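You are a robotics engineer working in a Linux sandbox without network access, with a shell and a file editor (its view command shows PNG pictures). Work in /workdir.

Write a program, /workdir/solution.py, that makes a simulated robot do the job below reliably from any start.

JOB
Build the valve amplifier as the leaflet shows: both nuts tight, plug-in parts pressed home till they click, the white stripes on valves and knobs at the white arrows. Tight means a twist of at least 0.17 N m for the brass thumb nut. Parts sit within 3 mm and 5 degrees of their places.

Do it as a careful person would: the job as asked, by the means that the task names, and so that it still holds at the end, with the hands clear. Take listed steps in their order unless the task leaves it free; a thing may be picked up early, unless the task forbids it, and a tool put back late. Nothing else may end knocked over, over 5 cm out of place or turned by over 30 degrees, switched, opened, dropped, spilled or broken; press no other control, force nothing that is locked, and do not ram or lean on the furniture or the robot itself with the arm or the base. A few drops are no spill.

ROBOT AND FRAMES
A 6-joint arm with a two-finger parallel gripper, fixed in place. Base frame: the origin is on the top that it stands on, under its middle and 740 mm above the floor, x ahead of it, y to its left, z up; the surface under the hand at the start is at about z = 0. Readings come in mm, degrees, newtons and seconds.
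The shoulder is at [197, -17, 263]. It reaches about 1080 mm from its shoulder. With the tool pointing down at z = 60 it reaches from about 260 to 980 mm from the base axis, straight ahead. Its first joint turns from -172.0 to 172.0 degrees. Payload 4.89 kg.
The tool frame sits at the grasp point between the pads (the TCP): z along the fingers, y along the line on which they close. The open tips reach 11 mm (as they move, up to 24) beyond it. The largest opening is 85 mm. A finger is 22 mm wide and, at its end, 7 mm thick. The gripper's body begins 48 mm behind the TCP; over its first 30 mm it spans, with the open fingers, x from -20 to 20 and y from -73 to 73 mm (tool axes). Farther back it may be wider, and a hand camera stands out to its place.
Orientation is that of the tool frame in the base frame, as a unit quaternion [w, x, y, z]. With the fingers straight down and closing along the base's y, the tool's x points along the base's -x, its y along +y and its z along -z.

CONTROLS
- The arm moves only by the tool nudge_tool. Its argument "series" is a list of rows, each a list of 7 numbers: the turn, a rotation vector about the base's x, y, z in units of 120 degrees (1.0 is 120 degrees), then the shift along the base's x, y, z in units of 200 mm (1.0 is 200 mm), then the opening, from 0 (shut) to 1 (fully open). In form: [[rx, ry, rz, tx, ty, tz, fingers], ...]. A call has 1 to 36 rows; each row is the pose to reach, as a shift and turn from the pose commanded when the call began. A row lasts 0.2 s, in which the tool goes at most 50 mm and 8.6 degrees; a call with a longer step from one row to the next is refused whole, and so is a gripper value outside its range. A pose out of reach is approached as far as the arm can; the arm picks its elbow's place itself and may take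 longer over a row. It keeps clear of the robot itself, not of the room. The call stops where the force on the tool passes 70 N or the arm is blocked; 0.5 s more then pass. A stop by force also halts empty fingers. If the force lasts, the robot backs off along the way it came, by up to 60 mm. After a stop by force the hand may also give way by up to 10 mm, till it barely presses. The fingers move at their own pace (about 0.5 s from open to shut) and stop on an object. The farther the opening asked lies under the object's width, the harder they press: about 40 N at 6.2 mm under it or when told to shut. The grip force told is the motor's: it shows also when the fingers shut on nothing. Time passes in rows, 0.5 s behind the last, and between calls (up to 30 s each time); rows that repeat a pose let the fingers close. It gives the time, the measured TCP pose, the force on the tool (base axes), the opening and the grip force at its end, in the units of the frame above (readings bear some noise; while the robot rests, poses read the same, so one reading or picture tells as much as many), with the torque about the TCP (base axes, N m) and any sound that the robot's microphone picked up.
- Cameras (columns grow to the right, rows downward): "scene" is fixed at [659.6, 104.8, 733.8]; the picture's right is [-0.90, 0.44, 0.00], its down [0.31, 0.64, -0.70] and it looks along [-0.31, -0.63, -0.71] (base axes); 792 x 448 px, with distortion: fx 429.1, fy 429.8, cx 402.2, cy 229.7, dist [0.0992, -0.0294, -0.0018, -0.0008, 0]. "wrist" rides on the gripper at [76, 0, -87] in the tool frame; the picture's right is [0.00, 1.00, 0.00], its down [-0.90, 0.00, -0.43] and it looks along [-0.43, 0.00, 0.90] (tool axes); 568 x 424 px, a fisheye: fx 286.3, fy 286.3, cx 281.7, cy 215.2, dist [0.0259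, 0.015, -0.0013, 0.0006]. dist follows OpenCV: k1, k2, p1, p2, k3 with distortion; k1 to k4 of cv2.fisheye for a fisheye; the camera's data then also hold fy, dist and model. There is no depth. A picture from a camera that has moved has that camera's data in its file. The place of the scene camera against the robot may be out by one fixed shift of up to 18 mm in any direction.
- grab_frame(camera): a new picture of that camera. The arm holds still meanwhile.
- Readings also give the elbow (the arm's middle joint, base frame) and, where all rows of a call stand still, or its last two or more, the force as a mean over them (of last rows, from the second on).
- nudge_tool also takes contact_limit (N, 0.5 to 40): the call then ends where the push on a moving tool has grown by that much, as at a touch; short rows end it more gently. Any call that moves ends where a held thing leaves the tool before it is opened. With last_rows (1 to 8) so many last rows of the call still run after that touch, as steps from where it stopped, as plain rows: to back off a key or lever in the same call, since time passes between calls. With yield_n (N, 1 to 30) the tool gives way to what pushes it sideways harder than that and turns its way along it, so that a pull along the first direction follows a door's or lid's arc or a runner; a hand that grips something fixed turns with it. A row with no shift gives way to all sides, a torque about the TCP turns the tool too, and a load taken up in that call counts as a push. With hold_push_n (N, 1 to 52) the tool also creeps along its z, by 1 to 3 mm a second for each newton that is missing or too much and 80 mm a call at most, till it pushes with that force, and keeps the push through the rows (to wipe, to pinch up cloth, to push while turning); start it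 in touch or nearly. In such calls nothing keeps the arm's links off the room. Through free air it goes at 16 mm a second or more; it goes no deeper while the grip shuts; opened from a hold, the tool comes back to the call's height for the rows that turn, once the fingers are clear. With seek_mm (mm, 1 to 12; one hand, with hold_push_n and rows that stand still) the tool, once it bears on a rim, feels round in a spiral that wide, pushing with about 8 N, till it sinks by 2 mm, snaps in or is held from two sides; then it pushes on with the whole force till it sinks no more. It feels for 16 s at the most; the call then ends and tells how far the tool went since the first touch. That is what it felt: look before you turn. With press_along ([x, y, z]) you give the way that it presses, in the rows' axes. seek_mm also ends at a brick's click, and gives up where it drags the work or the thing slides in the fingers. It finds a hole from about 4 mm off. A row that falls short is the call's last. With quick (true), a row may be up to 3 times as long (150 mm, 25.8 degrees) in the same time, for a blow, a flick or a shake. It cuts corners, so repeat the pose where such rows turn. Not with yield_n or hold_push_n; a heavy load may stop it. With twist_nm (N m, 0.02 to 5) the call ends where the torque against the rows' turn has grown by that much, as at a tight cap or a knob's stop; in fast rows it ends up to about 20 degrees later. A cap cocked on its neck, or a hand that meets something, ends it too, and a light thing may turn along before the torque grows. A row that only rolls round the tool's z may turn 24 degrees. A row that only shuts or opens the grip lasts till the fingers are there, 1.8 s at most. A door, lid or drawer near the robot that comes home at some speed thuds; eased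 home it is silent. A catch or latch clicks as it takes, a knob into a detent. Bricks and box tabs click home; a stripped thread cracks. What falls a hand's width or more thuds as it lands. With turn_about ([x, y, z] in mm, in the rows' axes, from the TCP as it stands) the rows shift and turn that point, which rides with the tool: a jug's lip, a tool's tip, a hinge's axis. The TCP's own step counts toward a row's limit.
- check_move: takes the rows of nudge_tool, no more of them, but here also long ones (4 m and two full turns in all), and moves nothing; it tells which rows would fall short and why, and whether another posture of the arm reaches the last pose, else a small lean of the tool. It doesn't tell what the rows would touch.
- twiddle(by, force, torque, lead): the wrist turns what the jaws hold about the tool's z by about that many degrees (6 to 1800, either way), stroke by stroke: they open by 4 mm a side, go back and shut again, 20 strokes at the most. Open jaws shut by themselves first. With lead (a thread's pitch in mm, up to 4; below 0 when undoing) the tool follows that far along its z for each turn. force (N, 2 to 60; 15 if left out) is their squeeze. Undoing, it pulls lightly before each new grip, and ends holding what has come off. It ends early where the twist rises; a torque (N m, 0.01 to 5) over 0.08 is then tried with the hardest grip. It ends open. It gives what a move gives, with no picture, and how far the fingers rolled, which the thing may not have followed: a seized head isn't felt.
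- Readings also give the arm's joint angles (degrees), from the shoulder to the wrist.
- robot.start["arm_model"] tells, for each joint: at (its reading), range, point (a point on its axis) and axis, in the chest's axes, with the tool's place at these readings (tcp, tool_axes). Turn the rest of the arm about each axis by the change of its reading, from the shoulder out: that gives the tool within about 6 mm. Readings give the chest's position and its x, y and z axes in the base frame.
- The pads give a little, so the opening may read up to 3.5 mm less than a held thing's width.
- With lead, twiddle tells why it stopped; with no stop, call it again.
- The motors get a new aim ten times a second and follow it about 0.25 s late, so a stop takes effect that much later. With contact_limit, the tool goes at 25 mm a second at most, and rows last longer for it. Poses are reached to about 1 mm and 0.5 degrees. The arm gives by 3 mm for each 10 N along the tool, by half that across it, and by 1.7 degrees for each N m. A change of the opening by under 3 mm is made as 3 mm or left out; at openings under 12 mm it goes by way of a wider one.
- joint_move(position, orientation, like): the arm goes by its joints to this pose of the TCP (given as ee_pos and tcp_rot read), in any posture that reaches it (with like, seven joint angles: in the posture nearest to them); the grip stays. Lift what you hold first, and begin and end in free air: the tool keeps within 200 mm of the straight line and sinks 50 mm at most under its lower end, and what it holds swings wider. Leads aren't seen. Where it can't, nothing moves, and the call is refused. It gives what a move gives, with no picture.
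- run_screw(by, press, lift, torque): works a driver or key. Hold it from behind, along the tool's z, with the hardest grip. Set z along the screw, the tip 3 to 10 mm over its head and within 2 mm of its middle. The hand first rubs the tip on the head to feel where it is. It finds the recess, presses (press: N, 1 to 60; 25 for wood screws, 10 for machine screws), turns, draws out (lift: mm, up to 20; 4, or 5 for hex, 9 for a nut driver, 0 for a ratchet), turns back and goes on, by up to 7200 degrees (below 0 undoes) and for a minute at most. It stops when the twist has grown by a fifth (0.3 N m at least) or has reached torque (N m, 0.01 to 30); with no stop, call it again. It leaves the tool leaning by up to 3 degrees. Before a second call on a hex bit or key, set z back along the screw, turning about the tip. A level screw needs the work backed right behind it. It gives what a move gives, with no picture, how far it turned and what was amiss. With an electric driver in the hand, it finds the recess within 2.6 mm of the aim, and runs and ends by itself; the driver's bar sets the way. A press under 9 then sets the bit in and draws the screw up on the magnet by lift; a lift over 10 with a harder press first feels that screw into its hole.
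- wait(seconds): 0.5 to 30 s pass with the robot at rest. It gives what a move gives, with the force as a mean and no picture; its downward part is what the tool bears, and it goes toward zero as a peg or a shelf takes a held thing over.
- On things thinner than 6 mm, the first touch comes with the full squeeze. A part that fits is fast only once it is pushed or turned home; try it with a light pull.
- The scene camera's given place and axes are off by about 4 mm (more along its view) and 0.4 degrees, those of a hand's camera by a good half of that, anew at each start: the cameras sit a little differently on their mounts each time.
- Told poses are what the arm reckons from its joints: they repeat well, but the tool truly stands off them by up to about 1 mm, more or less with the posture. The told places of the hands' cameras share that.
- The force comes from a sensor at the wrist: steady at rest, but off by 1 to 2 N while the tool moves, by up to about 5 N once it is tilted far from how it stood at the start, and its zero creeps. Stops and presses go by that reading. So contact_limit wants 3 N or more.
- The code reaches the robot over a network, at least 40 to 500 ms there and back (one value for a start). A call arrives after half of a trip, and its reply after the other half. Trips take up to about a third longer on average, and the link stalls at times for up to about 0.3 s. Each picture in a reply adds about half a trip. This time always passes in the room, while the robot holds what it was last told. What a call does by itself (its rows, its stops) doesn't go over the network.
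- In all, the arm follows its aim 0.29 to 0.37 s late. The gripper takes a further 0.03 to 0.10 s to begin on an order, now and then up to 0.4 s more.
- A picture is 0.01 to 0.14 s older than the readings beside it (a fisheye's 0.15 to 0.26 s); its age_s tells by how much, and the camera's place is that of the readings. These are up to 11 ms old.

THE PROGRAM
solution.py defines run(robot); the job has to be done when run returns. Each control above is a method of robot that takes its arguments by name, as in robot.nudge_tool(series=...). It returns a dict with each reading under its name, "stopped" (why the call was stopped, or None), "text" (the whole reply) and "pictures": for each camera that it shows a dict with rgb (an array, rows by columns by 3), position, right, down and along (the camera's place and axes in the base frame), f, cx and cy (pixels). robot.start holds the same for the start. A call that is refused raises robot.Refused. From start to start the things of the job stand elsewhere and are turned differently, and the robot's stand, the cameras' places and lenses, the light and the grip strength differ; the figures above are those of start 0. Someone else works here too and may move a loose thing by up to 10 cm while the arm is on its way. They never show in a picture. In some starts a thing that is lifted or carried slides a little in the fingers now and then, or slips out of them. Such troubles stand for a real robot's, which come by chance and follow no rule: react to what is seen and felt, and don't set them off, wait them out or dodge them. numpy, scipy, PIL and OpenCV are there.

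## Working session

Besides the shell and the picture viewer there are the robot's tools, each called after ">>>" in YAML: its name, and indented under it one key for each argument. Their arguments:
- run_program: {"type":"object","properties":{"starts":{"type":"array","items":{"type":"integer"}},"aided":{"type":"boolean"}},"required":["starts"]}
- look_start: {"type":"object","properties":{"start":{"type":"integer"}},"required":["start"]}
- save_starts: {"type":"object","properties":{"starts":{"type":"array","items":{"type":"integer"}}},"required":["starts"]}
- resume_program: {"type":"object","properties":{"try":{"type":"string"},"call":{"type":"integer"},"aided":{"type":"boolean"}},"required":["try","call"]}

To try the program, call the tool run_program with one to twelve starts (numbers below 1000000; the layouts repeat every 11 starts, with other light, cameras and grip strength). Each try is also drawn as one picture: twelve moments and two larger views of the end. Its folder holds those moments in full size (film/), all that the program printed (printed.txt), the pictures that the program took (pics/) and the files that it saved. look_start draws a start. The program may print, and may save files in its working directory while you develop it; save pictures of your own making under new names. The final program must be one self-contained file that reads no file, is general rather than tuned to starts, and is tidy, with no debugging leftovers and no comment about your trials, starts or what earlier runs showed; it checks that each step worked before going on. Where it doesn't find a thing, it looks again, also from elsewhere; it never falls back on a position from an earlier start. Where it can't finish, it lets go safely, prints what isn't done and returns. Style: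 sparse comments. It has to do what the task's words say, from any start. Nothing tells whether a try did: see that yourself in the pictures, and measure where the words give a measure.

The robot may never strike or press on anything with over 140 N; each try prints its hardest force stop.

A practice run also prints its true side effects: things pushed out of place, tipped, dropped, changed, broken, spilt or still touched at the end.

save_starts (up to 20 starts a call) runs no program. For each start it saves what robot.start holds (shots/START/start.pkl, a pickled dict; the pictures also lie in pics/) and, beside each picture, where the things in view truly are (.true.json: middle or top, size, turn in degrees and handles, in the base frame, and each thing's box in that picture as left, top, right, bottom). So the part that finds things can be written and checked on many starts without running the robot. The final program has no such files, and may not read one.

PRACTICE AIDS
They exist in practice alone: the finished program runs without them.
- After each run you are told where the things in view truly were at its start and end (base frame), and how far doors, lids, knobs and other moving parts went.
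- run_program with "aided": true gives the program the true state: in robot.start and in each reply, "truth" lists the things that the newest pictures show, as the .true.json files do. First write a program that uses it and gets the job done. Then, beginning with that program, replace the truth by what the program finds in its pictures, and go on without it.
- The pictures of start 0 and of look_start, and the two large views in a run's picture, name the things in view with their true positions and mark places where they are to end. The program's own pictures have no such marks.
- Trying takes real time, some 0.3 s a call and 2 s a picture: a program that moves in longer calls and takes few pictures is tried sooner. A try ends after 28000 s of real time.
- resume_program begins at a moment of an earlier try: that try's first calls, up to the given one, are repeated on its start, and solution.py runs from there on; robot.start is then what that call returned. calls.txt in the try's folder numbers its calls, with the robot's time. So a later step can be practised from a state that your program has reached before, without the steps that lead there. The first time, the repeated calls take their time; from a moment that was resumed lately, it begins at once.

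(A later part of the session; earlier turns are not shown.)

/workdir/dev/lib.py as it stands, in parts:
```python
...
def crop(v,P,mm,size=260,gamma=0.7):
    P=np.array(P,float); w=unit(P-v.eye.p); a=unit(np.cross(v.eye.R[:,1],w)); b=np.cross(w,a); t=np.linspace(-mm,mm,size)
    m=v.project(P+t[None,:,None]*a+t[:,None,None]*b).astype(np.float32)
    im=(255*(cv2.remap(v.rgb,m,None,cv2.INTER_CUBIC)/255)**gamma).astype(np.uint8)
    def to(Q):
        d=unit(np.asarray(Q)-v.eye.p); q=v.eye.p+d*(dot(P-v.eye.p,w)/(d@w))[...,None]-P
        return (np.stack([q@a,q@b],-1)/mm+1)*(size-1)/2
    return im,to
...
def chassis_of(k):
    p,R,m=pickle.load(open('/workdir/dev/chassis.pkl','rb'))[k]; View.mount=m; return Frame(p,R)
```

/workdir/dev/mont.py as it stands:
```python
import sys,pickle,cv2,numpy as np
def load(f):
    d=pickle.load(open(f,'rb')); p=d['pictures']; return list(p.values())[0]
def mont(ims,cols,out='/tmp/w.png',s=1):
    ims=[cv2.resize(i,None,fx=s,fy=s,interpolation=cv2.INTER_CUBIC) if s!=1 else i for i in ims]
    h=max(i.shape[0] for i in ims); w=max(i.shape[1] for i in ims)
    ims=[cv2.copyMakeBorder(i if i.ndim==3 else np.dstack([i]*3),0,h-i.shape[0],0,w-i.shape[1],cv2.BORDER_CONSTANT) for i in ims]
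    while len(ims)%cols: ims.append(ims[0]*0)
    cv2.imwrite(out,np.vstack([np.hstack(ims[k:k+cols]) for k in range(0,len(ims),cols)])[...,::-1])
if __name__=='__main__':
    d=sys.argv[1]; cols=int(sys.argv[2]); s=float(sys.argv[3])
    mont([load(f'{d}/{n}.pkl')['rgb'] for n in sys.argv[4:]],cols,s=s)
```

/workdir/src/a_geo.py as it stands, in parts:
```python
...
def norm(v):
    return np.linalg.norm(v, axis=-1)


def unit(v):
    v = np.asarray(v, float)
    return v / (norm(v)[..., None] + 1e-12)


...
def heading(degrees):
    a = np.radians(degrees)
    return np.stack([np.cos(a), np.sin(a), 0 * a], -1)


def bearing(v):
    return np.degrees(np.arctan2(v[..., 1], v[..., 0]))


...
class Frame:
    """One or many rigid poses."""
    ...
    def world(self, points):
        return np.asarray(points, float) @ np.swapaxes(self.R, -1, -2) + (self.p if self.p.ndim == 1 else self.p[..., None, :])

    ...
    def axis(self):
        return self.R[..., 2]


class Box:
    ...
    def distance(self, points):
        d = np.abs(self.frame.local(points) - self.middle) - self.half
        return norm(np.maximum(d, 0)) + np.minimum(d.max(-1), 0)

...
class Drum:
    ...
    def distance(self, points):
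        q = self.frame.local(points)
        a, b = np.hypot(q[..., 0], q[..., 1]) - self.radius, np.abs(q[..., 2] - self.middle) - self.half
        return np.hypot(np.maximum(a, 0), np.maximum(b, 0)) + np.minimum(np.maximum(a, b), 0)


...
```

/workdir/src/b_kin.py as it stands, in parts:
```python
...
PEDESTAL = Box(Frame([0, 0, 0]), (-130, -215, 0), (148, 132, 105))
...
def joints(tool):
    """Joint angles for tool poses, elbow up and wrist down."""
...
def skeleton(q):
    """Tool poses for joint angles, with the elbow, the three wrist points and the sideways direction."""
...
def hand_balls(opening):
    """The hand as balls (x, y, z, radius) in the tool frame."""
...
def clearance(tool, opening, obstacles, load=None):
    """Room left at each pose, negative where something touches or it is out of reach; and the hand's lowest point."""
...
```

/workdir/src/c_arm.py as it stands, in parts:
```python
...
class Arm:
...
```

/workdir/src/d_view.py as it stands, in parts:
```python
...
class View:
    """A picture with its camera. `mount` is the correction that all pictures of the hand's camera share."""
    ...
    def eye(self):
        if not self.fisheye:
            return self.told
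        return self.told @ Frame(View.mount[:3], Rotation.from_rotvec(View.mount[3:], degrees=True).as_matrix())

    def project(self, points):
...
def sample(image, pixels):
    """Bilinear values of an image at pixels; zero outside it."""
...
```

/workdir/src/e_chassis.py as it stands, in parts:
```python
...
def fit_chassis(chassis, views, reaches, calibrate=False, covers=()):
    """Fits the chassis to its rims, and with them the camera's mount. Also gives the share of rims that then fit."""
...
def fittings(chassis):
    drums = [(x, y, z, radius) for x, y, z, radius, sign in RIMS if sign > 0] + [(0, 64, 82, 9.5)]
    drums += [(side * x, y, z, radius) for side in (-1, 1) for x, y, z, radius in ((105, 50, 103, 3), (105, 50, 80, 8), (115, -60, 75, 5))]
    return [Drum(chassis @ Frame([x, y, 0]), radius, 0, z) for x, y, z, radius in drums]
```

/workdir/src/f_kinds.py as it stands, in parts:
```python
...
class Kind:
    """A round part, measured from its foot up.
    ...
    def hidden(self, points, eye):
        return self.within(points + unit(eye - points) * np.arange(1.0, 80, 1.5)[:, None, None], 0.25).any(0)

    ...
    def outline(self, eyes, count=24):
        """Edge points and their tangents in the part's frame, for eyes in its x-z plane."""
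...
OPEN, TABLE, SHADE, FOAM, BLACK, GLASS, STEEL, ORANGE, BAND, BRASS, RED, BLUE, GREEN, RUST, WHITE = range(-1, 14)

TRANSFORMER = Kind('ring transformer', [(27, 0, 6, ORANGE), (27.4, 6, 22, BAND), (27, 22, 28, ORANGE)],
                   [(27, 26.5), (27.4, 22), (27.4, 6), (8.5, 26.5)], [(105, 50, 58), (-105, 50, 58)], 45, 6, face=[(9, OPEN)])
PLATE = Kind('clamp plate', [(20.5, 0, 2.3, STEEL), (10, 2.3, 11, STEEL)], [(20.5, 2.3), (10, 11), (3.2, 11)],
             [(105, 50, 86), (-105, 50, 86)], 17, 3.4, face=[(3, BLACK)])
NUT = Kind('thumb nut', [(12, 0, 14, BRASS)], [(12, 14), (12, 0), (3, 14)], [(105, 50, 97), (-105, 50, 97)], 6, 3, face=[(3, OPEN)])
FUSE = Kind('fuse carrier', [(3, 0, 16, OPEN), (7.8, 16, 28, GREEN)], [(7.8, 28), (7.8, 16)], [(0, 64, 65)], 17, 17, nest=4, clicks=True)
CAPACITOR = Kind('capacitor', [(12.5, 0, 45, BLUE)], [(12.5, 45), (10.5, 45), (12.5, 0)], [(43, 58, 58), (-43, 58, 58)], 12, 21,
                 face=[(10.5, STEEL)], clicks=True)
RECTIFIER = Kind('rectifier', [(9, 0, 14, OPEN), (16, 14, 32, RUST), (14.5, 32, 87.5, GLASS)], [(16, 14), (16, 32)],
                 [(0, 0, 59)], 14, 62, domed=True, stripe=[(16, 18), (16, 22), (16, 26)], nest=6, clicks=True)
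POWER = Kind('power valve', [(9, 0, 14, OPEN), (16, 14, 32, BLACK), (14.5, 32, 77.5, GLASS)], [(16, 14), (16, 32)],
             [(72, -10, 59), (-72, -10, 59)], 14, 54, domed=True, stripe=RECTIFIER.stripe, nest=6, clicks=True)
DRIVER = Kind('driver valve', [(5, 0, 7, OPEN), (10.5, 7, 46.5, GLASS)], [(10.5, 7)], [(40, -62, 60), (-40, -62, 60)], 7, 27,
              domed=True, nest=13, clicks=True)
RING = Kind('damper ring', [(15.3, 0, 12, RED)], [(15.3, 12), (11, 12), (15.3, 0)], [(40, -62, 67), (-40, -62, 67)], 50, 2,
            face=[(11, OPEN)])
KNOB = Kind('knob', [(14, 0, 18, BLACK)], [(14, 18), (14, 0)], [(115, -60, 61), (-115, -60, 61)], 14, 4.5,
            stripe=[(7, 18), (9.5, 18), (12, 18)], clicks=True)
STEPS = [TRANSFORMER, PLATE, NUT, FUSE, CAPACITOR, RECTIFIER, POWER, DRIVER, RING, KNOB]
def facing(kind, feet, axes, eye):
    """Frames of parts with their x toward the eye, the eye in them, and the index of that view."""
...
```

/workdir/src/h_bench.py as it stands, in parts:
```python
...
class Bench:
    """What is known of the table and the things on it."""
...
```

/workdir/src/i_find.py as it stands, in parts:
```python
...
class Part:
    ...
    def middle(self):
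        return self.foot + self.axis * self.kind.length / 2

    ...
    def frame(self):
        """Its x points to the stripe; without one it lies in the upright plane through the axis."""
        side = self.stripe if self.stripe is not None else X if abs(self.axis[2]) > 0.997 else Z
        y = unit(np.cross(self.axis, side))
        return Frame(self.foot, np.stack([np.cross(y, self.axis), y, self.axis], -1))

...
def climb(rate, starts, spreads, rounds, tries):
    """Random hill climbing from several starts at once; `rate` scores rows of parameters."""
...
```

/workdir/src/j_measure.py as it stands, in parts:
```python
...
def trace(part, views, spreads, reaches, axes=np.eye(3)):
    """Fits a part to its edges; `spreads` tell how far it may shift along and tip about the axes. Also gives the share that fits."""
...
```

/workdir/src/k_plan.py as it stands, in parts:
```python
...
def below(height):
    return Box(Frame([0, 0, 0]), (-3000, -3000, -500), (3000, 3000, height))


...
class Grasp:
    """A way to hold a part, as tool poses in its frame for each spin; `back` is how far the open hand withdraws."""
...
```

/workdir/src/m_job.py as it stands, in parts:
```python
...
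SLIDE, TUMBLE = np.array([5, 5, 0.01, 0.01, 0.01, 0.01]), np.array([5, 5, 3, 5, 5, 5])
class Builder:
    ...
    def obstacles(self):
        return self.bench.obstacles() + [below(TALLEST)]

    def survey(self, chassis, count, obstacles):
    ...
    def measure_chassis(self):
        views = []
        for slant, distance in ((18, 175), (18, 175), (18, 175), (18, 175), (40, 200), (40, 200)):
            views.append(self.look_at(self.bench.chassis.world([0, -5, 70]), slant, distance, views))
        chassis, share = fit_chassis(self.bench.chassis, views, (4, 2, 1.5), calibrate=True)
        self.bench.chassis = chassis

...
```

```bash
cd /workdir; cat >> dev/lib.py <<'E'
def unpack(t):
    rgb,p,R,K,dist,tp,tR,op=t
    return View(dict(rgb=rgb,position=p,right=R[:,0],down=R[:,1],along=R[:,2],f=K[0,0],fy=K[1,1],cx=K[0,2],cy=K[1,2],dist=dist,model='fisheye'),Frame(tp,tR),op)
def draw(v,p,mm=None,size=300,dots=True):
    k=p.kind; im,to=crop(v,p.middle,mm or np.hypot(k.length/2,k.radius)+4,size); fr,e,_=facing(k,p.foot[None],p.axis[None],v.eye.p); pts,_,sh=[c[0] for c in k.outline(e,48)]
    if dots:
        for q in to(fr[0].world(pts[sh&~k.hidden(pts,e[0])])): cv2.circle(im,np.int32(q*8).tolist(),6,(255,0,255),-1,cv2.LINE_AA,3)
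    return im
E
cat > /tmp/a.py <<'E'
exec(open('/workdir/dev/lib.py').read())
out,View.mount,cp,cR=pickle.load(open('runs/012_start0/cal.pkl','rb'))
ims=[]
for k in STEPS:
    if k.name not in out: print('no',k.name); continue
    foot,V=out[k.name]; V=[unpack(t) for t in V]
    p,sh=trace(Part(k,foot),V,SLIDE,(4,2,1.5)); print(k.name,p.foot,sh)
    ims.append(draw(V[3],p,size=380))
for n in ('fuseholder','shaft','bolt'):
    P,V=out[n]; ims.append(crop(unpack(V[0]),P,25,380,0.5)[0])
mont(ims,4)
E
python3 /tmp/a.py
```

```text
ring transformer [  90.15 -858.11    0.  ] 0.36891385767790263
clamp plate [ 112.55 -644.76   -0.  ] 0.37850467289719625
thumb nut [ 238.69 -785.54   -0.  ] 0.6196473551637279
fuse carrier [  51.18 -439.11   -0.  ] 0.5924276169265034
capacitor [ 219.75 -875.77    0.  ] 0.5387797311271976
rectifier [ 208.91 -422.31    0.  ] 0.3869179600886918
power valve [ 296.67 -472.53    0.  ] 0.4410377358490566
driver valve [ 254.82 -374.13   -0.  ] 0.5072202166064982
damper ring [ 221.19 -481.03   -0.  ] 0.6988950276243094
knob [ 351.88 -236.88   -0.  ] 0.6623134328358209
```

View /tmp/w.png

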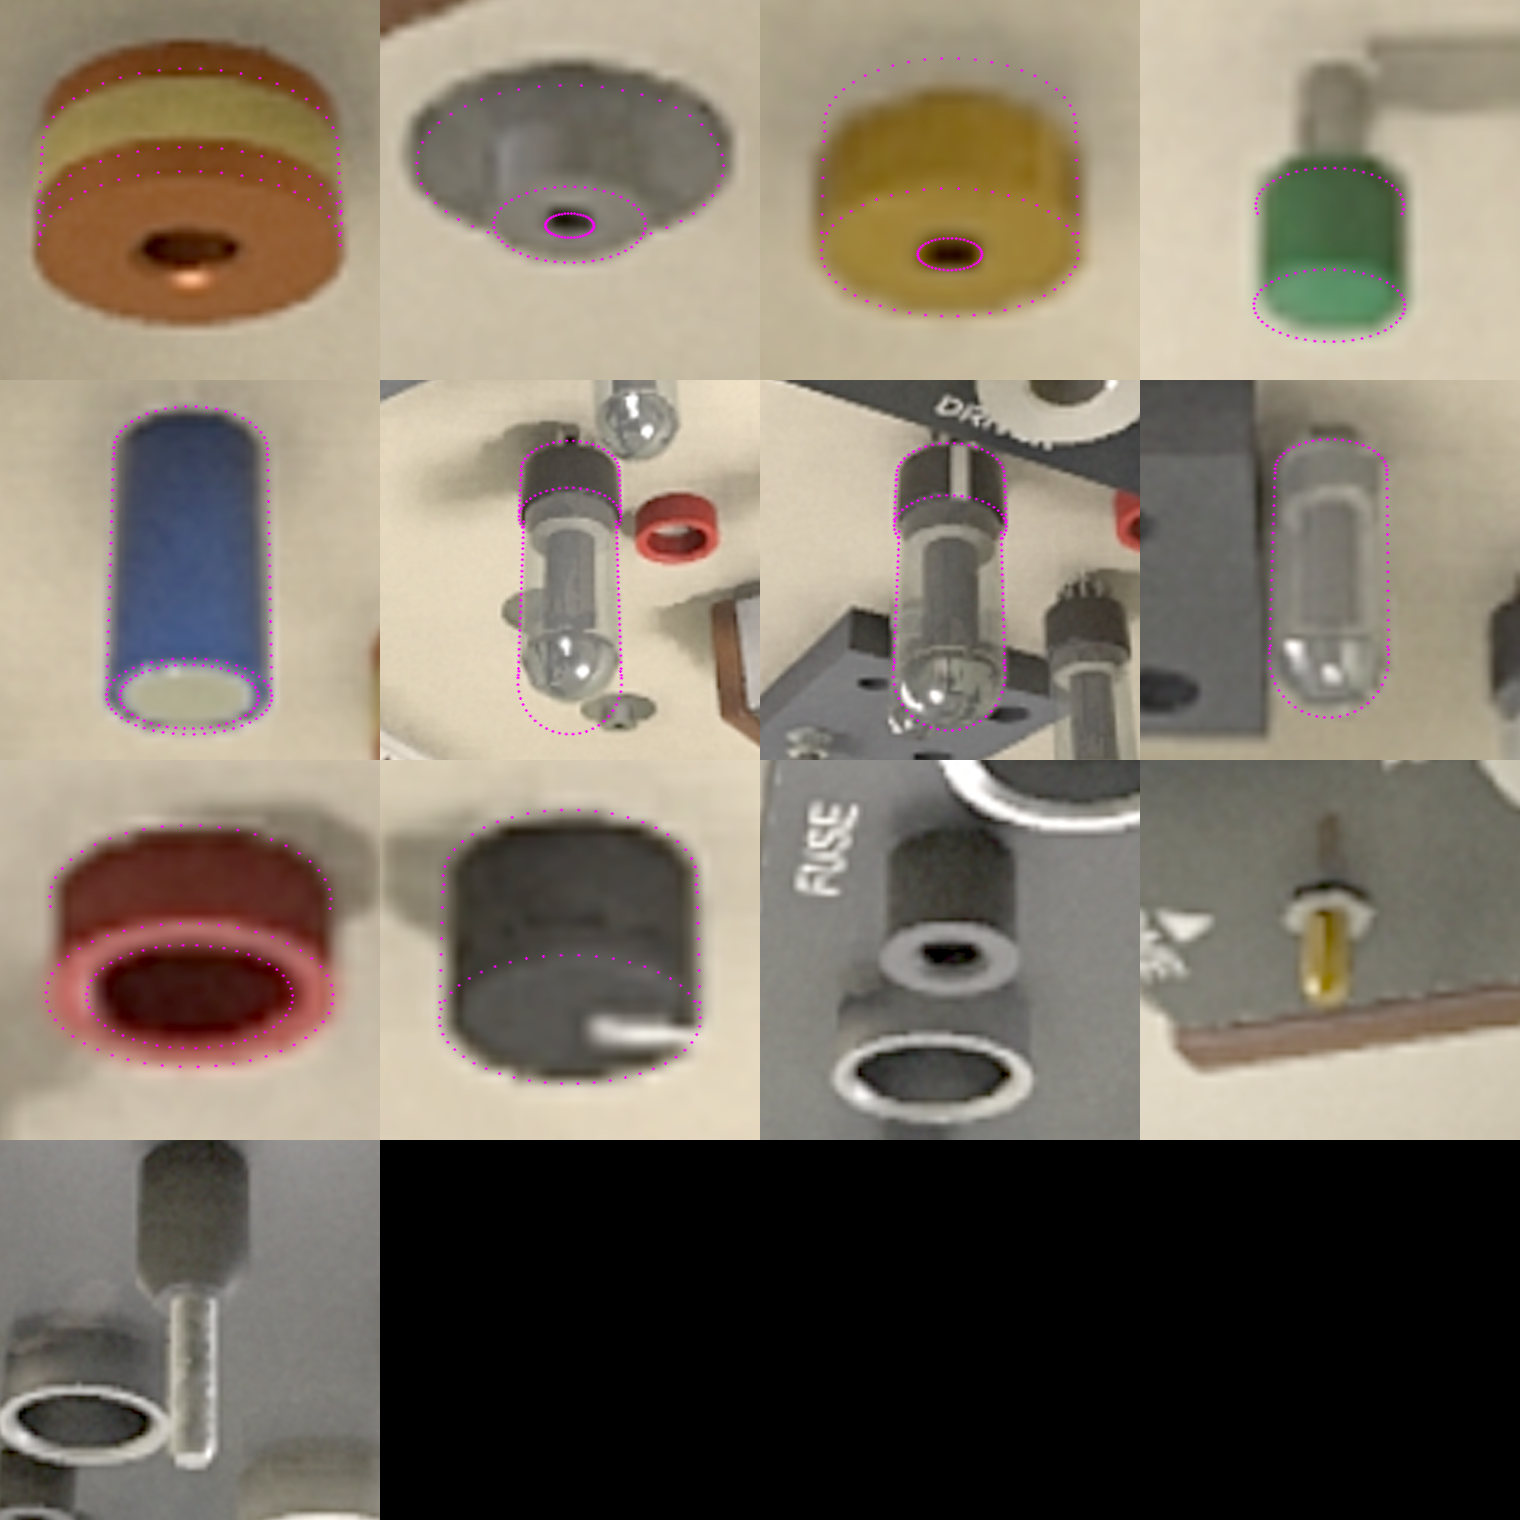

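```bash
cd /workdir; cat > /tmp/a.py <<'E'
exec(open('/workdir/dev/lib.py').read())
D=[pickle.load(open(f'runs/012_start{i}/cal.pkl','rb')) for i in (0,1)]
def strength(v,P,T):
    px=v.project(P); al=unit(v.project(P+0.1*T)-px); n=al[...,::-1]*[-1,1]
    g=norm(sample(v.smooth,px+0.5*n)-sample(v.smooth,px-0.5*n)); return np.sqrt(g),sample(v.free,px)
def peaks(M,a,b,n=3):
    m=(ndimage.maximum_filter(M,5)==M); idx=np.argwhere(m); idx=idx[np.argsort(-M[m])][:n]
    return ' '.join(f'({a[i]:.2f},{b[j]:.2f}):{M[i,j]:.1f}' for i,j in idx)
G={TRANSFORMER:[(27,28,0),(27,22,1),(27,6,1),(27,0,1),(9,28,0)],PLATE:[(20.5,1,0),(10,11,0),(3.2,11,0),(10,3,1)],NUT:[(12,14,0),(12,4,1),(3,14,0),(6,0,1)],FUSE:[(7.8,27,0),(7.8,13,1),(3.5,0,1)],
CAPACITOR:[(12.5,45,0),(10.5,45,0),(12.5,0,1)],RECTIFIER:[(16,14,1),(16,32,1),(14.5,87,0)],POWER:[(16,14,1),(16,32,1),(14.5,77.5,0)],DRIVER:[(10.5,7,1),(10.5,46,0)],RING:[(15.3,12,0),(11,12,0),(15.3,0,1)],KNOB:[(14,18,0),(14,0,1)]}
for k in STEPS:
  for di,(out,View.mount,cp,cR) in enumerate(D):
    if k.name not in out or (k is RECTIFIER and di==0): continue
    foot,V=out[k.name]; V=[unpack(t) for t in V]
    p,sh=trace(Part(k,foot),V,SLIDE,(4,2,1.5)); print(k.name,di,p.foot)
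    ring=heading(np.arange(0,360,5.))
    for r0,z0,front in G[k]:
        rs=r0+np.arange(-2,2.01,.1); zs=z0+np.arange(-3.5,3.51,.1); M=0;W=0
        for v in V:
            rg=ring[ring@unit((v.eye.p-p.foot)*[1,1,0])>0.1] if front else ring
            P=p.foot+rs[:,None,None,None]*rg+zs[None,:,None,None]*Z
            g,w=strength(v,P,np.cross(Z,rg)); M=M+(g*w).sum(-1); W=W+w.sum(-1)
        print('   rim',r0,z0,peaks(M/W,rs,zs,2))
    if k.domed:
        r0,_,z0,_=k.drums[-1]; rs=r0+np.arange(-2,2.01,.1); zs=z0+np.arange(-8,8.01,.2); M=0;W=0
        for v in V:
            s=unit(v.eye.p-p.foot-z0*Z); a=unit(np.cross(s,Z)); sp=ring[:,:1]*a+ring[:,1:2]*np.cross(s,a); sp=sp[sp[:,2]>0]
            P=p.foot+rs[:,None,None,None]*(sp+s*r0/norm(v.eye.p-p.foot-z0*Z))+zs[None,:,None,None]*Z
            g,w=strength(v,P,np.cross(s,sp)); M=M+(g*w).sum(-1); W=W+w.sum(-1)
        print('   dome',r0,z0,peaks(M/W,rs,zs,2))
out,View.mount,cp,cR=D[0]
for nm,c,G in (('fuseholder',(0,64,0),[(9,76),(4,76)]),('shaft',(115,-60,0),[(3,75),(5.5,60)]),('bolt',(105,50,0),[(3,103)])):
  for out,View.mount,cp,cR in D:
    V=[unpack(t) for t in out[nm][1]]; F=Frame(cp,cR)
    for r0,z0 in G:
        def rate(x):
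            M=W=0
            for v in V:
                g,w=strength(v,F.world(np.c_[x[:,0]+c[0],x[:,1]+c[1],x[:,3]])[:,None]+x[:,2,None,None]*ring,np.cross(Z,ring)); M=M+(g*w).sum(-1); W=W+w.sum(-1)
            return M/W
        b,s=climb(rate,[[0,0,r0,z0+d] for d in (-3,0,3)],np.array([.6,.6,.5,1.2]),12,200); print(nm,b[s.argmax()],s.max())
E
python3 /tmp/a.py
```

```text
ring transformer 0 [  90.15 -858.11    0.  ]
   rim 27 28 (28.00,27.90):6.0
   rim 27 22 (28.10,20.20):5.1 (26.90,25.50):4.2
   rim 27 6 (29.00,2.50):4.7 (27.90,7.70):4.5
   rim 27 0 (27.70,-0.20):5.4 (25.40,-2.70):4.8
   rim 9 28 (9.00,26.10):6.4 (10.50,28.30):5.6
ring transformer 1 [ 561.86 -704.03   -0.  ]
   rim 27 28 (28.00,26.90):6.7
   rim 27 22 (28.50,19.60):5.2 (27.70,25.50):4.7
   rim 27 6 (29.00,2.50):4.6 (28.30,6.80):4.6
   rim 27 0 (28.10,-0.90):5.7 (26.40,-3.00):5.3
   rim 9 28 (8.80,25.10):6.2 (10.40,27.20):5.8
clamp plate 0 [ 112.55 -644.76   -0.  ]
   rim 20.5 1 (22.20,1.30):7.3
   rim 10 11 (11.10,10.80):4.8 (9.10,7.50):3.3
   rim 3.2 11 (3.20,10.70):8.7 (1.20,7.90):5.8
   rim 10 3 (11.10,2.40):5.7 (8.00,-0.50):5.3
clamp plate 1 [ 505.37 -573.81    0.  ]
   rim 20.5 1 (22.50,0.50):6.2 (18.70,-2.50):3.2
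   rim 10 11 (11.00,10.70):4.5 (8.90,7.50):3.5
   rim 3.2 11 (2.90,10.70):6.6 (1.20,12.70):5.7
   rim 10 3 (10.70,1.30):5.5 (8.20,-0.50):5.1
thumb nut 0 [ 238.69 -785.54   -0.  ]
   rim 12 14 (12.70,13.60):6.4
   rim 12 4 (12.20,3.50):5.1
   rim 3 14 (2.90,13.80):8.0 (1.00,16.00):5.6
   rim 6 0 (8.00,-0.90):4.6 (4.00,3.50):2.4
thumb nut 1 [ 413.17 -630.71   -0.  ]
   rim 12 14 (12.80,13.10):5.7
   rim 12 4 (11.40,2.70):5.1 (10.50,0.50):5.1
   rim 3 14 (2.80,13.70):7.5 (1.00,16.40):5.7
   rim 6 0 (8.00,-2.80):4.9 (4.00,-1.30):3.1
fuse carrier 0 [  51.18 -439.11   -0.  ]
   rim 7.8 27 (8.10,27.30):6.1
   rim 7.8 13 (7.60,14.60):6.3 (9.80,9.50):2.4
   rim 3.5 0 (2.80,0.00):5.3 (2.60,-0.30):5.3
fuse carrier 1 [ 405.79 -363.43   -0.  ]
   rim 7.8 27 (7.80,27.20):6.2
   rim 7.8 13 (7.50,13.80):6.6
   rim 3.5 0 (3.00,-0.50):5.6
capacitor 0 [ 219.75 -875.77    0.  ]
   rim 12.5 45 (10.50,45.30):7.5 (10.90,46.70):6.6
   rim 10.5 45 (10.20,45.20):7.7 (10.90,46.70):6.6
   rim 12.5 0 (11.80,0.50):5.7 (14.50,-3.50):2.7
capacitor 1 [ 167.45 -786.04    0.  ]
   rim 12.5 45 (10.50,44.20):6.4 (11.50,45.90):6.2
   rim 10.5 45 (10.10,44.30):6.5 (11.50,45.90):6.2
   rim 12.5 0 (11.60,-0.80):5.1 (14.50,-3.50):2.5
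rectifier 1 [ 239.75 -187.09    6.  ]
   rim 16 14 (16.20,14.80):4.2 (14.00,12.10):3.8
   rim 16 32 (16.10,32.30):3.8 (14.20,29.80):3.6
   rim 14.5 87 (15.10,89.40):4.0 (14.60,90.50):3.9
   dome 14.5 87.5 (14.60,89.90):5.8 (12.80,92.10):5.2
power valve 0 [ 296.67 -472.53    0.  ]
   rim 16 14 (15.40,14.20):5.7 (18.00,10.50):2.4
   rim 16 32 (14.50,32.90):5.3 (16.10,34.70):5.2
   rim 14.5 77.5 (14.10,80.70):4.7 (13.80,78.90):4.6
   dome 14.5 77.5 (13.80,78.70):5.4 (14.80,74.90):4.6
power valve 1 [ 239.6  -257.11    6.  ]
   rim 16 14 (15.80,14.40):4.8 (16.00,14.70):4.8
   rim 16 32 (14.60,30.90):4.4 (16.60,32.80):4.0
   rim 14.5 77.5 (14.30,80.60):4.3 (13.50,79.50):4.2
   dome 14.5 77.5 (13.40,78.90):5.4 (14.00,78.10):5.4
driver valve 0 [ 254.82 -374.13   -0.  ]
   rim 10.5 7 (10.50,7.00):3.6 (11.20,10.30):3.4
   rim 10.5 46 (10.00,48.40):4.4 (9.60,45.90):3.9
   dome 10.5 46.5 (10.10,46.50):5.0 (9.80,47.10):5.0
driver valve 1 [ 307.42 -328.06   13.  ]
   rim 10.5 7 (10.60,8.00):4.8 (8.50,9.50):2.7
   rim 10.5 46 (10.40,47.50):4.4 (10.30,48.90):4.4
   dome 10.5 46.5 (10.20,46.30):5.4 (10.90,40.10):4.4
damper ring 0 [ 221.19 -481.03   -0.  ]
   rim 15.3 12 (15.50,11.70):6.4 (13.30,13.90):5.4
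   rim 11 12 (11.10,11.40):6.0 (11.80,13.00):5.8
   rim 15.3 0 (15.50,0.30):7.2 (13.70,3.30):3.4
damper ring 1 [ 439.1  -264.88   -0.  ]
   rim 15.3 12 (15.50,10.90):6.7 (13.30,13.00):5.9
   rim 11 12 (11.50,11.70):6.2 (11.80,12.10):6.2
   rim 15.3 0 (15.20,-0.70):8.2
knob 0 [ 351.88 -236.88   -0.  ]
   rim 14 18 (13.80,17.60):7.2
   rim 14 0 (13.90,0.10):8.3 (16.00,-3.50):2.3
knob 1 [ 542.99 -298.33   -0.  ]
   rim 14 18 (13.90,16.80):7.1
   rim 14 0 (13.70,-0.80):8.5 (13.80,-0.50):8.5
fuseholder [ 0.28  0.11  8.97 73.73] 5.501553
fuseholder [ 0.09  0.1   4.16 72.7 ] 5.5075507
fuseholder [-0.58 -0.04  8.96 73.07] 4.5371056
fuseholder [-0.44 -0.1   4.14 72.13] 5.106381
shaft [-0.09  0.12  1.95 73.37] 6.8463917
shaft [-0.45 -0.17  5.56 61.41] 6.8020945
shaft [ 0.68  0.16  1.9  71.85] 5.108381
shaft [ 0.31  0.85  5.55 60.4 ] 5.7127056
bolt [  0.23  -0.51   2.21 103.73] 6.3087945
bolt [  0.83  -0.63   1.95 101.69] 6.377237
```

```bash
cd /workdir; python3 - <<'E'
s=open('src/f_kinds.py').read()
i=s.index('TRANSFORMER = Kind'); j=s.index('STEPS =')
s=s[:i]+'''TRANSFORMER = Kind('ring transformer', [(28, 0, 7.5, ORANGE), (28, 7.5, 20.4, BAND), (28, 20.4, 28, ORANGE)],
                   [(28, 28), (28, 20.4), (28, 7.5), (28, 0)], [(105, 50, 58), (-105, 50, 58)], 45, 6, face=[(9, OPEN)])
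PLATE = Kind('clamp plate', [(22.2, 0, 1.6, STEEL), (10.6, 1.6, 11, STEEL)], [(22.2, 1.5), (11, 11), (3.1, 11)],
             [(105, 50, 86), (-105, 50, 86)], 17, 3.4, face=[(3, BLACK)])
NUT = Kind('thumb nut', [(8, 0, 3.8, BRASS), (12.5, 3.8, 14, BRASS)], [(12.6, 14), (12.3, 3.8), (2.9, 14)],
           [(105, 50, 97), (-105, 50, 97)], 6, 4, face=[(3, OPEN)])
FUSE = Kind('fuse carrier', [(3, 0, 14.5, OPEN), (7.9, 14.5, 27.8, GREEN)], [(7.9, 27.8), (7.7, 14.5)], [(0, 64, 59.5)], 14.5, 16.5,
            nest=4, clicks=True)
CAPACITOR = Kind('capacitor', [(12.4, 0, 45, BLUE)], [(12.4, 45.2), (10.3, 45.2), (12.1, 0.3)], [(43, 58, 58), (-43, 58, 58)], 12, 21,
                 face=[(10.3, STEEL)], clicks=True)
RECTIFIER = Kind('rectifier', [(9, 0, 14, OPEN), (16, 14, 32, RUST), (14.4, 32, 90, GLASS)], [(15.9, 14.3), (16, 32), (14.4, 90.5)],
                 [(0, 0, 59)], 14, 62, domed=True, stripe=[(16, 18), (16, 22), (16, 26)], nest=6, clicks=True)
POWER = Kind('power valve', [(9, 0, 14, OPEN), (16, 14, 32, BLACK), (14.3, 32, 78, GLASS)], [(15.9, 14.3), (16, 32)],
             [(72, -10, 59), (-72, -10, 59)], 14, 54, domed=True, stripe=RECTIFIER.stripe, nest=6, clicks=True)
DRIVER = Kind('driver valve', [(5, 0, 7, OPEN), (10.4, 7, 46.6, GLASS)], [(10.4, 7.5)], [(40, -62, 60), (-40, -62, 60)], 7, 27,
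              domed=True, nest=13, clicks=True)
RING = Kind('damper ring', [(15.5, 0, 12, RED)], [(15.5, 12), (11.1, 12), (15.4, 0.2)], [(40, -62, 67), (-40, -62, 67)], 50, 2,
            face=[(11, OPEN)])
KNOB = Kind('knob', [(13.9, 0, 18, BLACK)], [(13.9, 17.8), (13.9, 0)], [(115, -60, 61), (-115, -60, 61)], 13, 4.5,
            stripe=[(7, 18), (9.5, 18), (12, 18)], clicks=True)
'''+s[j:]
s=s.replace(", (14.4, 90.5)]","]")
open('src/f_kinds.py','w').write(s)
s=open('src/e_chassis.py').read().replace("(0, 64, 82, 9.5)","(0, 64, 74, 9)").replace("(115, -60, 75, 5)","(115, -60, 74, 3)")
open('src/e_chassis.py','w').write(s)
s=open('src/m_job.py').read().replace("fit_chassis(self.bench.chassis, views, (4, 2, 1.5), calibrate=True)","fit_chassis(self.bench.chassis, views + self.overview, (4, 2, 1.5), calibrate=True)")
open('src/m_job.py','w').write(s)
E
cat > /tmp/p.py <<'E'
exec(open('/workdir/dev/lib.py').read())
class R: pass
ims=[]
for k,P in ((3,(4,-275)),(8,(218,-47)),(8,(70,-258)),(4,(198,-80))):
    st,V,T=survey(k); F=chassis_of(k); B=Bench(F,V); r=R(); r.start=st; arm=Arm(r)
    B.parts=[Part([q for q in STEPS if q.name==n][0],f,a) for n,f,a in pickle.load(open(f'/tmp/parts{k}.pkl','rb'))]
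    p=min(B.parts,key=lambda p:norm(p.middle[:2]-P)); B.parts=[q for q in B.parts if STEPS.index(q.kind)>=STEPS.index(p.kind)]
    print('L',k,p.kind.name,p.foot,p.axis,'leaflet',B.leaflet.frame.p,bearing(B.leaflet.frame.R[:,0]),B.leaflet.middle,B.leaflet.half)
    v=min(V,key=lambda v:norm(v.project(p.middle)-[284,150])+norm(v.eye.p-p.middle)/3); ims.append(crop(v,p.middle,170,420)[0])
    O=B.obstacles(p)
    for pitch in (-145,-132,-118,-105,-90,-75,-62,-52,-42,42,52,62,75,90,105,118,132,145):
        g=Grasp(p.kind,pitch,6,[0,180]); t=p.frame@g.tools
        for i in (0,1):
            if t.axis[i,2]>0: continue
            rooms=[clearance(t[i:i+1],g.opening,[o])[0][0] for o in O]; base=clearance(t[i:i+1],g.opening,[below(-400)])
            j=np.argmin(rooms); q=joints(t[i]); fr,el,a,b,c,sd=skeleton(q); hb=hand_balls(g.opening)
            print('  ',pitch,q.round(),'self',base[0].round(),'ped',(PEDESTAL.distance(t[i].world(hb[:,:3]))-hb[:,3]).min().round(),'low',base[1].round(),'min',round(rooms[j]),type(O[j]).__name__,j)
mont(ims,4)
E
python3 /tmp/p.py
```

```text
L 3 power valve [  -0.79 -229.08   13.99] [ 0.1  -0.99  0.11] leaflet [ 75.  -18.7   0. ] -14.000000000000007 [ -14.   -518.87  152.  ] [ 16.   220.45 152.  ]
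   -145 [-231. -179.  172.  -64.   61. -163.] self [-99.] ped -66.0 low [-15.] min -99 Walls 0
   -132 [-218. -156.  170.  -24.   57. -145.] self [-99.] ped -58.0 low [10.] min -99 Walls 0
   -118 [-180. -160.  177.   14.   56.  -96.] self [-99.] ped -55.0 low [7.] min -99 Walls 0
   -105 [-152.   68.  175.  251.   70.  -67.] self [-99.] ped -27.0 low [9.] min -99 Walls 0
   -90 [-135.   22.  164.  190.   85.  -50.] self [-99.] ped 1.0 low [11.] min -99 Walls 0
   -75 [-124.   17.  153.  163.   95.  -39.] self [-55.] ped 22.0 low [10.] min -55 Walls 0
   -62 [-118.   19.  144.  145.  102.  -32.] self [-34.] ped 41.0 low [8.] min -34 Walls 0
   -52 [-113.   24.  134.  129.  105.  -25.] self [-15.] ped 65.0 low [13.] min -15 Walls 0
   -42 [-111.   29.  126.  117.  108.  -21.] self [-18.] ped 65.0 low [10.] min -18 Walls 0
   42 [-111.   29.  126.  117.  108.  159.] self [-18.] ped 65.0 low [10.] min -18 Walls 0
   52 [-113.   24.  134.  129.  105.  155.] self [-15.] ped 65.0 low [13.] min -15 Walls 0
   62 [-118.   19.  144.  145.  102.  148.] self [-34.] ped 48.0 low [8.] min -34 Walls 0
   75 [-124.   17.  153.  163.   95.  141.] self [-55.] ped 49.0 low [10.] min -55 Walls 0
   90 [-135.   22.  164.  190.   85.  130.] self [-99.] ped 22.0 low [11.] min -99 Walls 0
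   105 [-152.   68.  175.  251.   70.  113.] self [-99.] ped -5.0 low [9.] min -99 Walls 0
   118 [-180. -160.  177.   14.   56.   84.] self [-99.] ped -24.0 low [7.] min -99 Walls 0
   132 [-218. -156.  170.  -24.   57.   35.] self [-99.] ped -40.0 low [10.] min -99 Walls 0
   145 [-231. -179.  172.  -64.   61.   17.] self [-99.] ped -66.0 low [8.] min -99 Walls 0
L 8 rectifier [211.07 -97.33  15.49] [0.14 0.99 0.  ] leaflet [95.87 -5.02  0.  ] -3.000000000000032 [ -14.   -617.28  152.  ] [ 16.   216.12 152.  ]
   -145 [ -91.   29.  155.  129.   84. -176.] self [-99.] ped -4.0 low [-4.] min -99 Walls 0
   -132 [ -89.   18.  162.  138.   84. -173.] self [-99.] ped -2.0 low [5.] min -99 Walls 0
   -118 [ -87.   11.  169.  152.   85. -170.] self [-99.] ped -1.0 low [4.] min -99 Walls 0
   -105 [ -82.   18.  177.  180.   86. -165.] self [-99.] ped 1.0 low [5.] min -99 Walls 0
   -90 [ -69.  -26.  180.  154.   90. -151.] self [-99.] ped 5.0 low [8.] min -99 Walls 0
   -75 [ -44.  158.  180.  347.  102. -127.] self [-99.] ped 8.0 low [5.] min -99 Walls 0
   -62 [ -21.   83.  175.  265.  117. -104.] self [-99.] ped 11.0 low [4.] min -99 Walls 0
   -52 [  0.  47. 168. 209. 127. -80.] self [-99.] ped 15.0 low [6.] min -99 Walls 0
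   -42 [  9.  43. 163. 188. 135. -65.] self [-99.] ped 17.0 low [4.] min -99 Walls 0
   42 [  9.  43. 163. 188. 135. 115.] self [-99.] ped 17.0 low [4.] min -99 Walls 0
   52 [  0.  47. 168. 209. 127. 100.] self [-99.] ped 15.0 low [6.] min -99 Walls 0
   62 [-21.  83. 175. 265. 117.  76.] self [-99.] ped 11.0 low [4.] min -99 Walls 0
   75 [-44. 158. 180. 347. 102.  53.] self [-99.] ped 8.0 low [5.] min -99 Walls 0
   90 [-69. -26. 180. 154.  90.  29.] self [-99.] ped 5.0 low [8.] min -99 Walls 0
   105 [-82.  18. 177. 180.  86.  15.] self [-99.] ped 1.0 low [5.] min -99 Walls 0
   118 [-87.  11. 169. 152.  85.  10.] self [-99.] ped -1.0 low [4.] min -99 Walls 0
   132 [-89.  18. 162. 138.  84.   7.] self [-99.] ped -2.0 low [5.] min -99 Walls 0
   145 [-91.  29. 155. 129.  84.   4.] self [-4.] ped -4.0 low [3.] min -14 Drum 26
L 8 power valve [ 116.23 -256.79   15.91] [-1.   -0.04 -0.04] leaflet [95.87 -5.02  0.  ] -3.000000000000032 [ -14.   -617.28  152.  ] [ 16.   216.12 152.  ]
   -145 [-76.  42. 151. 178. 141. 110.] self [-25.] ped -25.0 low [-0.] min -25 Walls 0
   -132 [-84.  37. 156. 189. 130.  95.] self [-25.] ped -25.0 low [4.] min -25 Walls 0
   -118 [-94.  32. 160. 194. 116.  84.] self [-21.] ped -21.0 low [2.] min -21 Walls 0
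   -105 [-107.   26.  163.  193.  102.   71.] self [-99.] ped -21.0 low [4.] min -99 Walls 0
   -90 [-122.   19.  163.  181.   88.   56.] self [-99.] ped -20.0 low [6.] min -99 Walls 0
   -75 [-135.   16.  161.  164.   78.   42.] self [-19.] ped -19.0 low [3.] min -19 Walls 0
   -62 [-142.   17.  157.  149.   73.   32.] self [-42.] ped -21.0 low [2.] min -42 Walls 0
   -52 [-149.   21.  151.  135.   72.   23.] self [-95.] ped -20.0 low [4.] min -95 Walls 0
   -42 [-151.   27.  146.  126.   70.   18.] self [-82.] ped -20.0 low [2.] min -82 Walls 0
   42 [-151.   27.  146.  126.   70. -162.] self [-82.] ped -20.0 low [2.] min -82 Walls 0
   52 [-149.   21.  151.  135.   72. -157.] self [-95.] ped -20.0 low [4.] min -95 Walls 0
   62 [-142.   17.  157.  149.   73. -148.] self [-42.] ped -21.0 low [2.] min -42 Walls 0
   75 [-135.   16.  161.  164.   78. -138.] self [-19.] ped -19.0 low [3.] min -19 Walls 0
   90 [-122.   19.  163.  181.   88. -124.] self [-99.] ped -20.0 low [6.] min -99 Walls 0
   105 [-107.   26.  163.  193.  102. -109.] self [-99.] ped -21.0 low [4.] min -99 Walls 0
   118 [-94.  32. 160. 194. 116. -96.] self [-21.] ped -21.0 low [2.] min -21 Walls 0
   132 [-84.  37. 156. 189. 130. -85.] self [-25.] ped -25.0 low [4.] min -25 Walls 0
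   145 [-76.  42. 151. 178. 141. -70.] self [-25.] ped -25.0 low [1.] min -25 Walls 0
L 4 rectifier [ 232.38 -117.73   15.51] [-0.67  0.75 -0.01] leaflet [ 84.38 -27.42   0.  ] -18.000000000000014 [ -14.   -472.21  152.  ] [ 16.  220.6 152. ]
   -145 [-63.  29. 143. 118. 102. 172.] self [11.] ped 11.0 low [-4.] min -8 Drum 27
   -132 [-64.  20. 151. 131. 101. 168.] self [11.] ped 11.0 low [5.] min 11 Walls 0
   -118 [-67.  14. 160. 147.  99. 163.] self [-5.] ped 15.0 low [3.] min -5 Walls 0
   -105 [-73.  12. 170. 169.  96. 156.] self [-99.] ped 8.0 low [5.] min -99 Walls 0
   -90 [-90. -73. 180. 108.  90. 138.] self [-99.] ped -8.0 low [7.] min -99 Walls 0
   -75 [-106. -163.  167.   12.   77.  124.] self [-99.] ped -19.0 low [5.] min -99 Walls 0
   -62 [ -74. -192.  165.   -1.   78.  157.] self [-99.] ped -30.0 low [3.] min -99 Walls 0
   -52 [ -15. -206.  162.  -11.  110. -153.] self [-99.] ped -43.0 low [6.] min -99 Walls 0
   -42 [   4. -215.  158.  -23.  126. -139.] self [-99.] ped -48.0 low [3.] min -99 Walls 0
   42 [   4. -215.  158.  -23.  126.   41.] self [-99.] ped -62.0 low [3.] min -99 Walls 0
   52 [ -15. -206.  162.  -11.  110.   27.] self [-99.] ped -66.0 low [6.] min -99 Walls 0
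   62 [ -74. -192.  165.   -1.   78.  -23.] self [-99.] ped -46.0 low [3.] min -99 Walls 0
   75 [-106. -163.  167.   12.   77.  -56.] self [-99.] ped -19.0 low [5.] min -99 Walls 0
   90 [-90. -73. 180. 108.  90. -42.] self [-99.] ped -8.0 low [7.] min -99 Walls 0
   105 [-73.  12. 170. 169.  96. -24.] self [-99.] ped 8.0 low [5.] min -99 Walls 0
   118 [-67.  14. 160. 147.  99. -17.] self [-5.] ped 15.0 low [3.] min -5 Walls 0
   132 [-64.  20. 151. 131. 101. -12.] self [11.] ped 11.0 low [5.] min 11 Walls 0
   145 [-63.  29. 143. 118. 102.  -8.] self [11.] ped 11.0 low [2.] min 11 Walls 0
```

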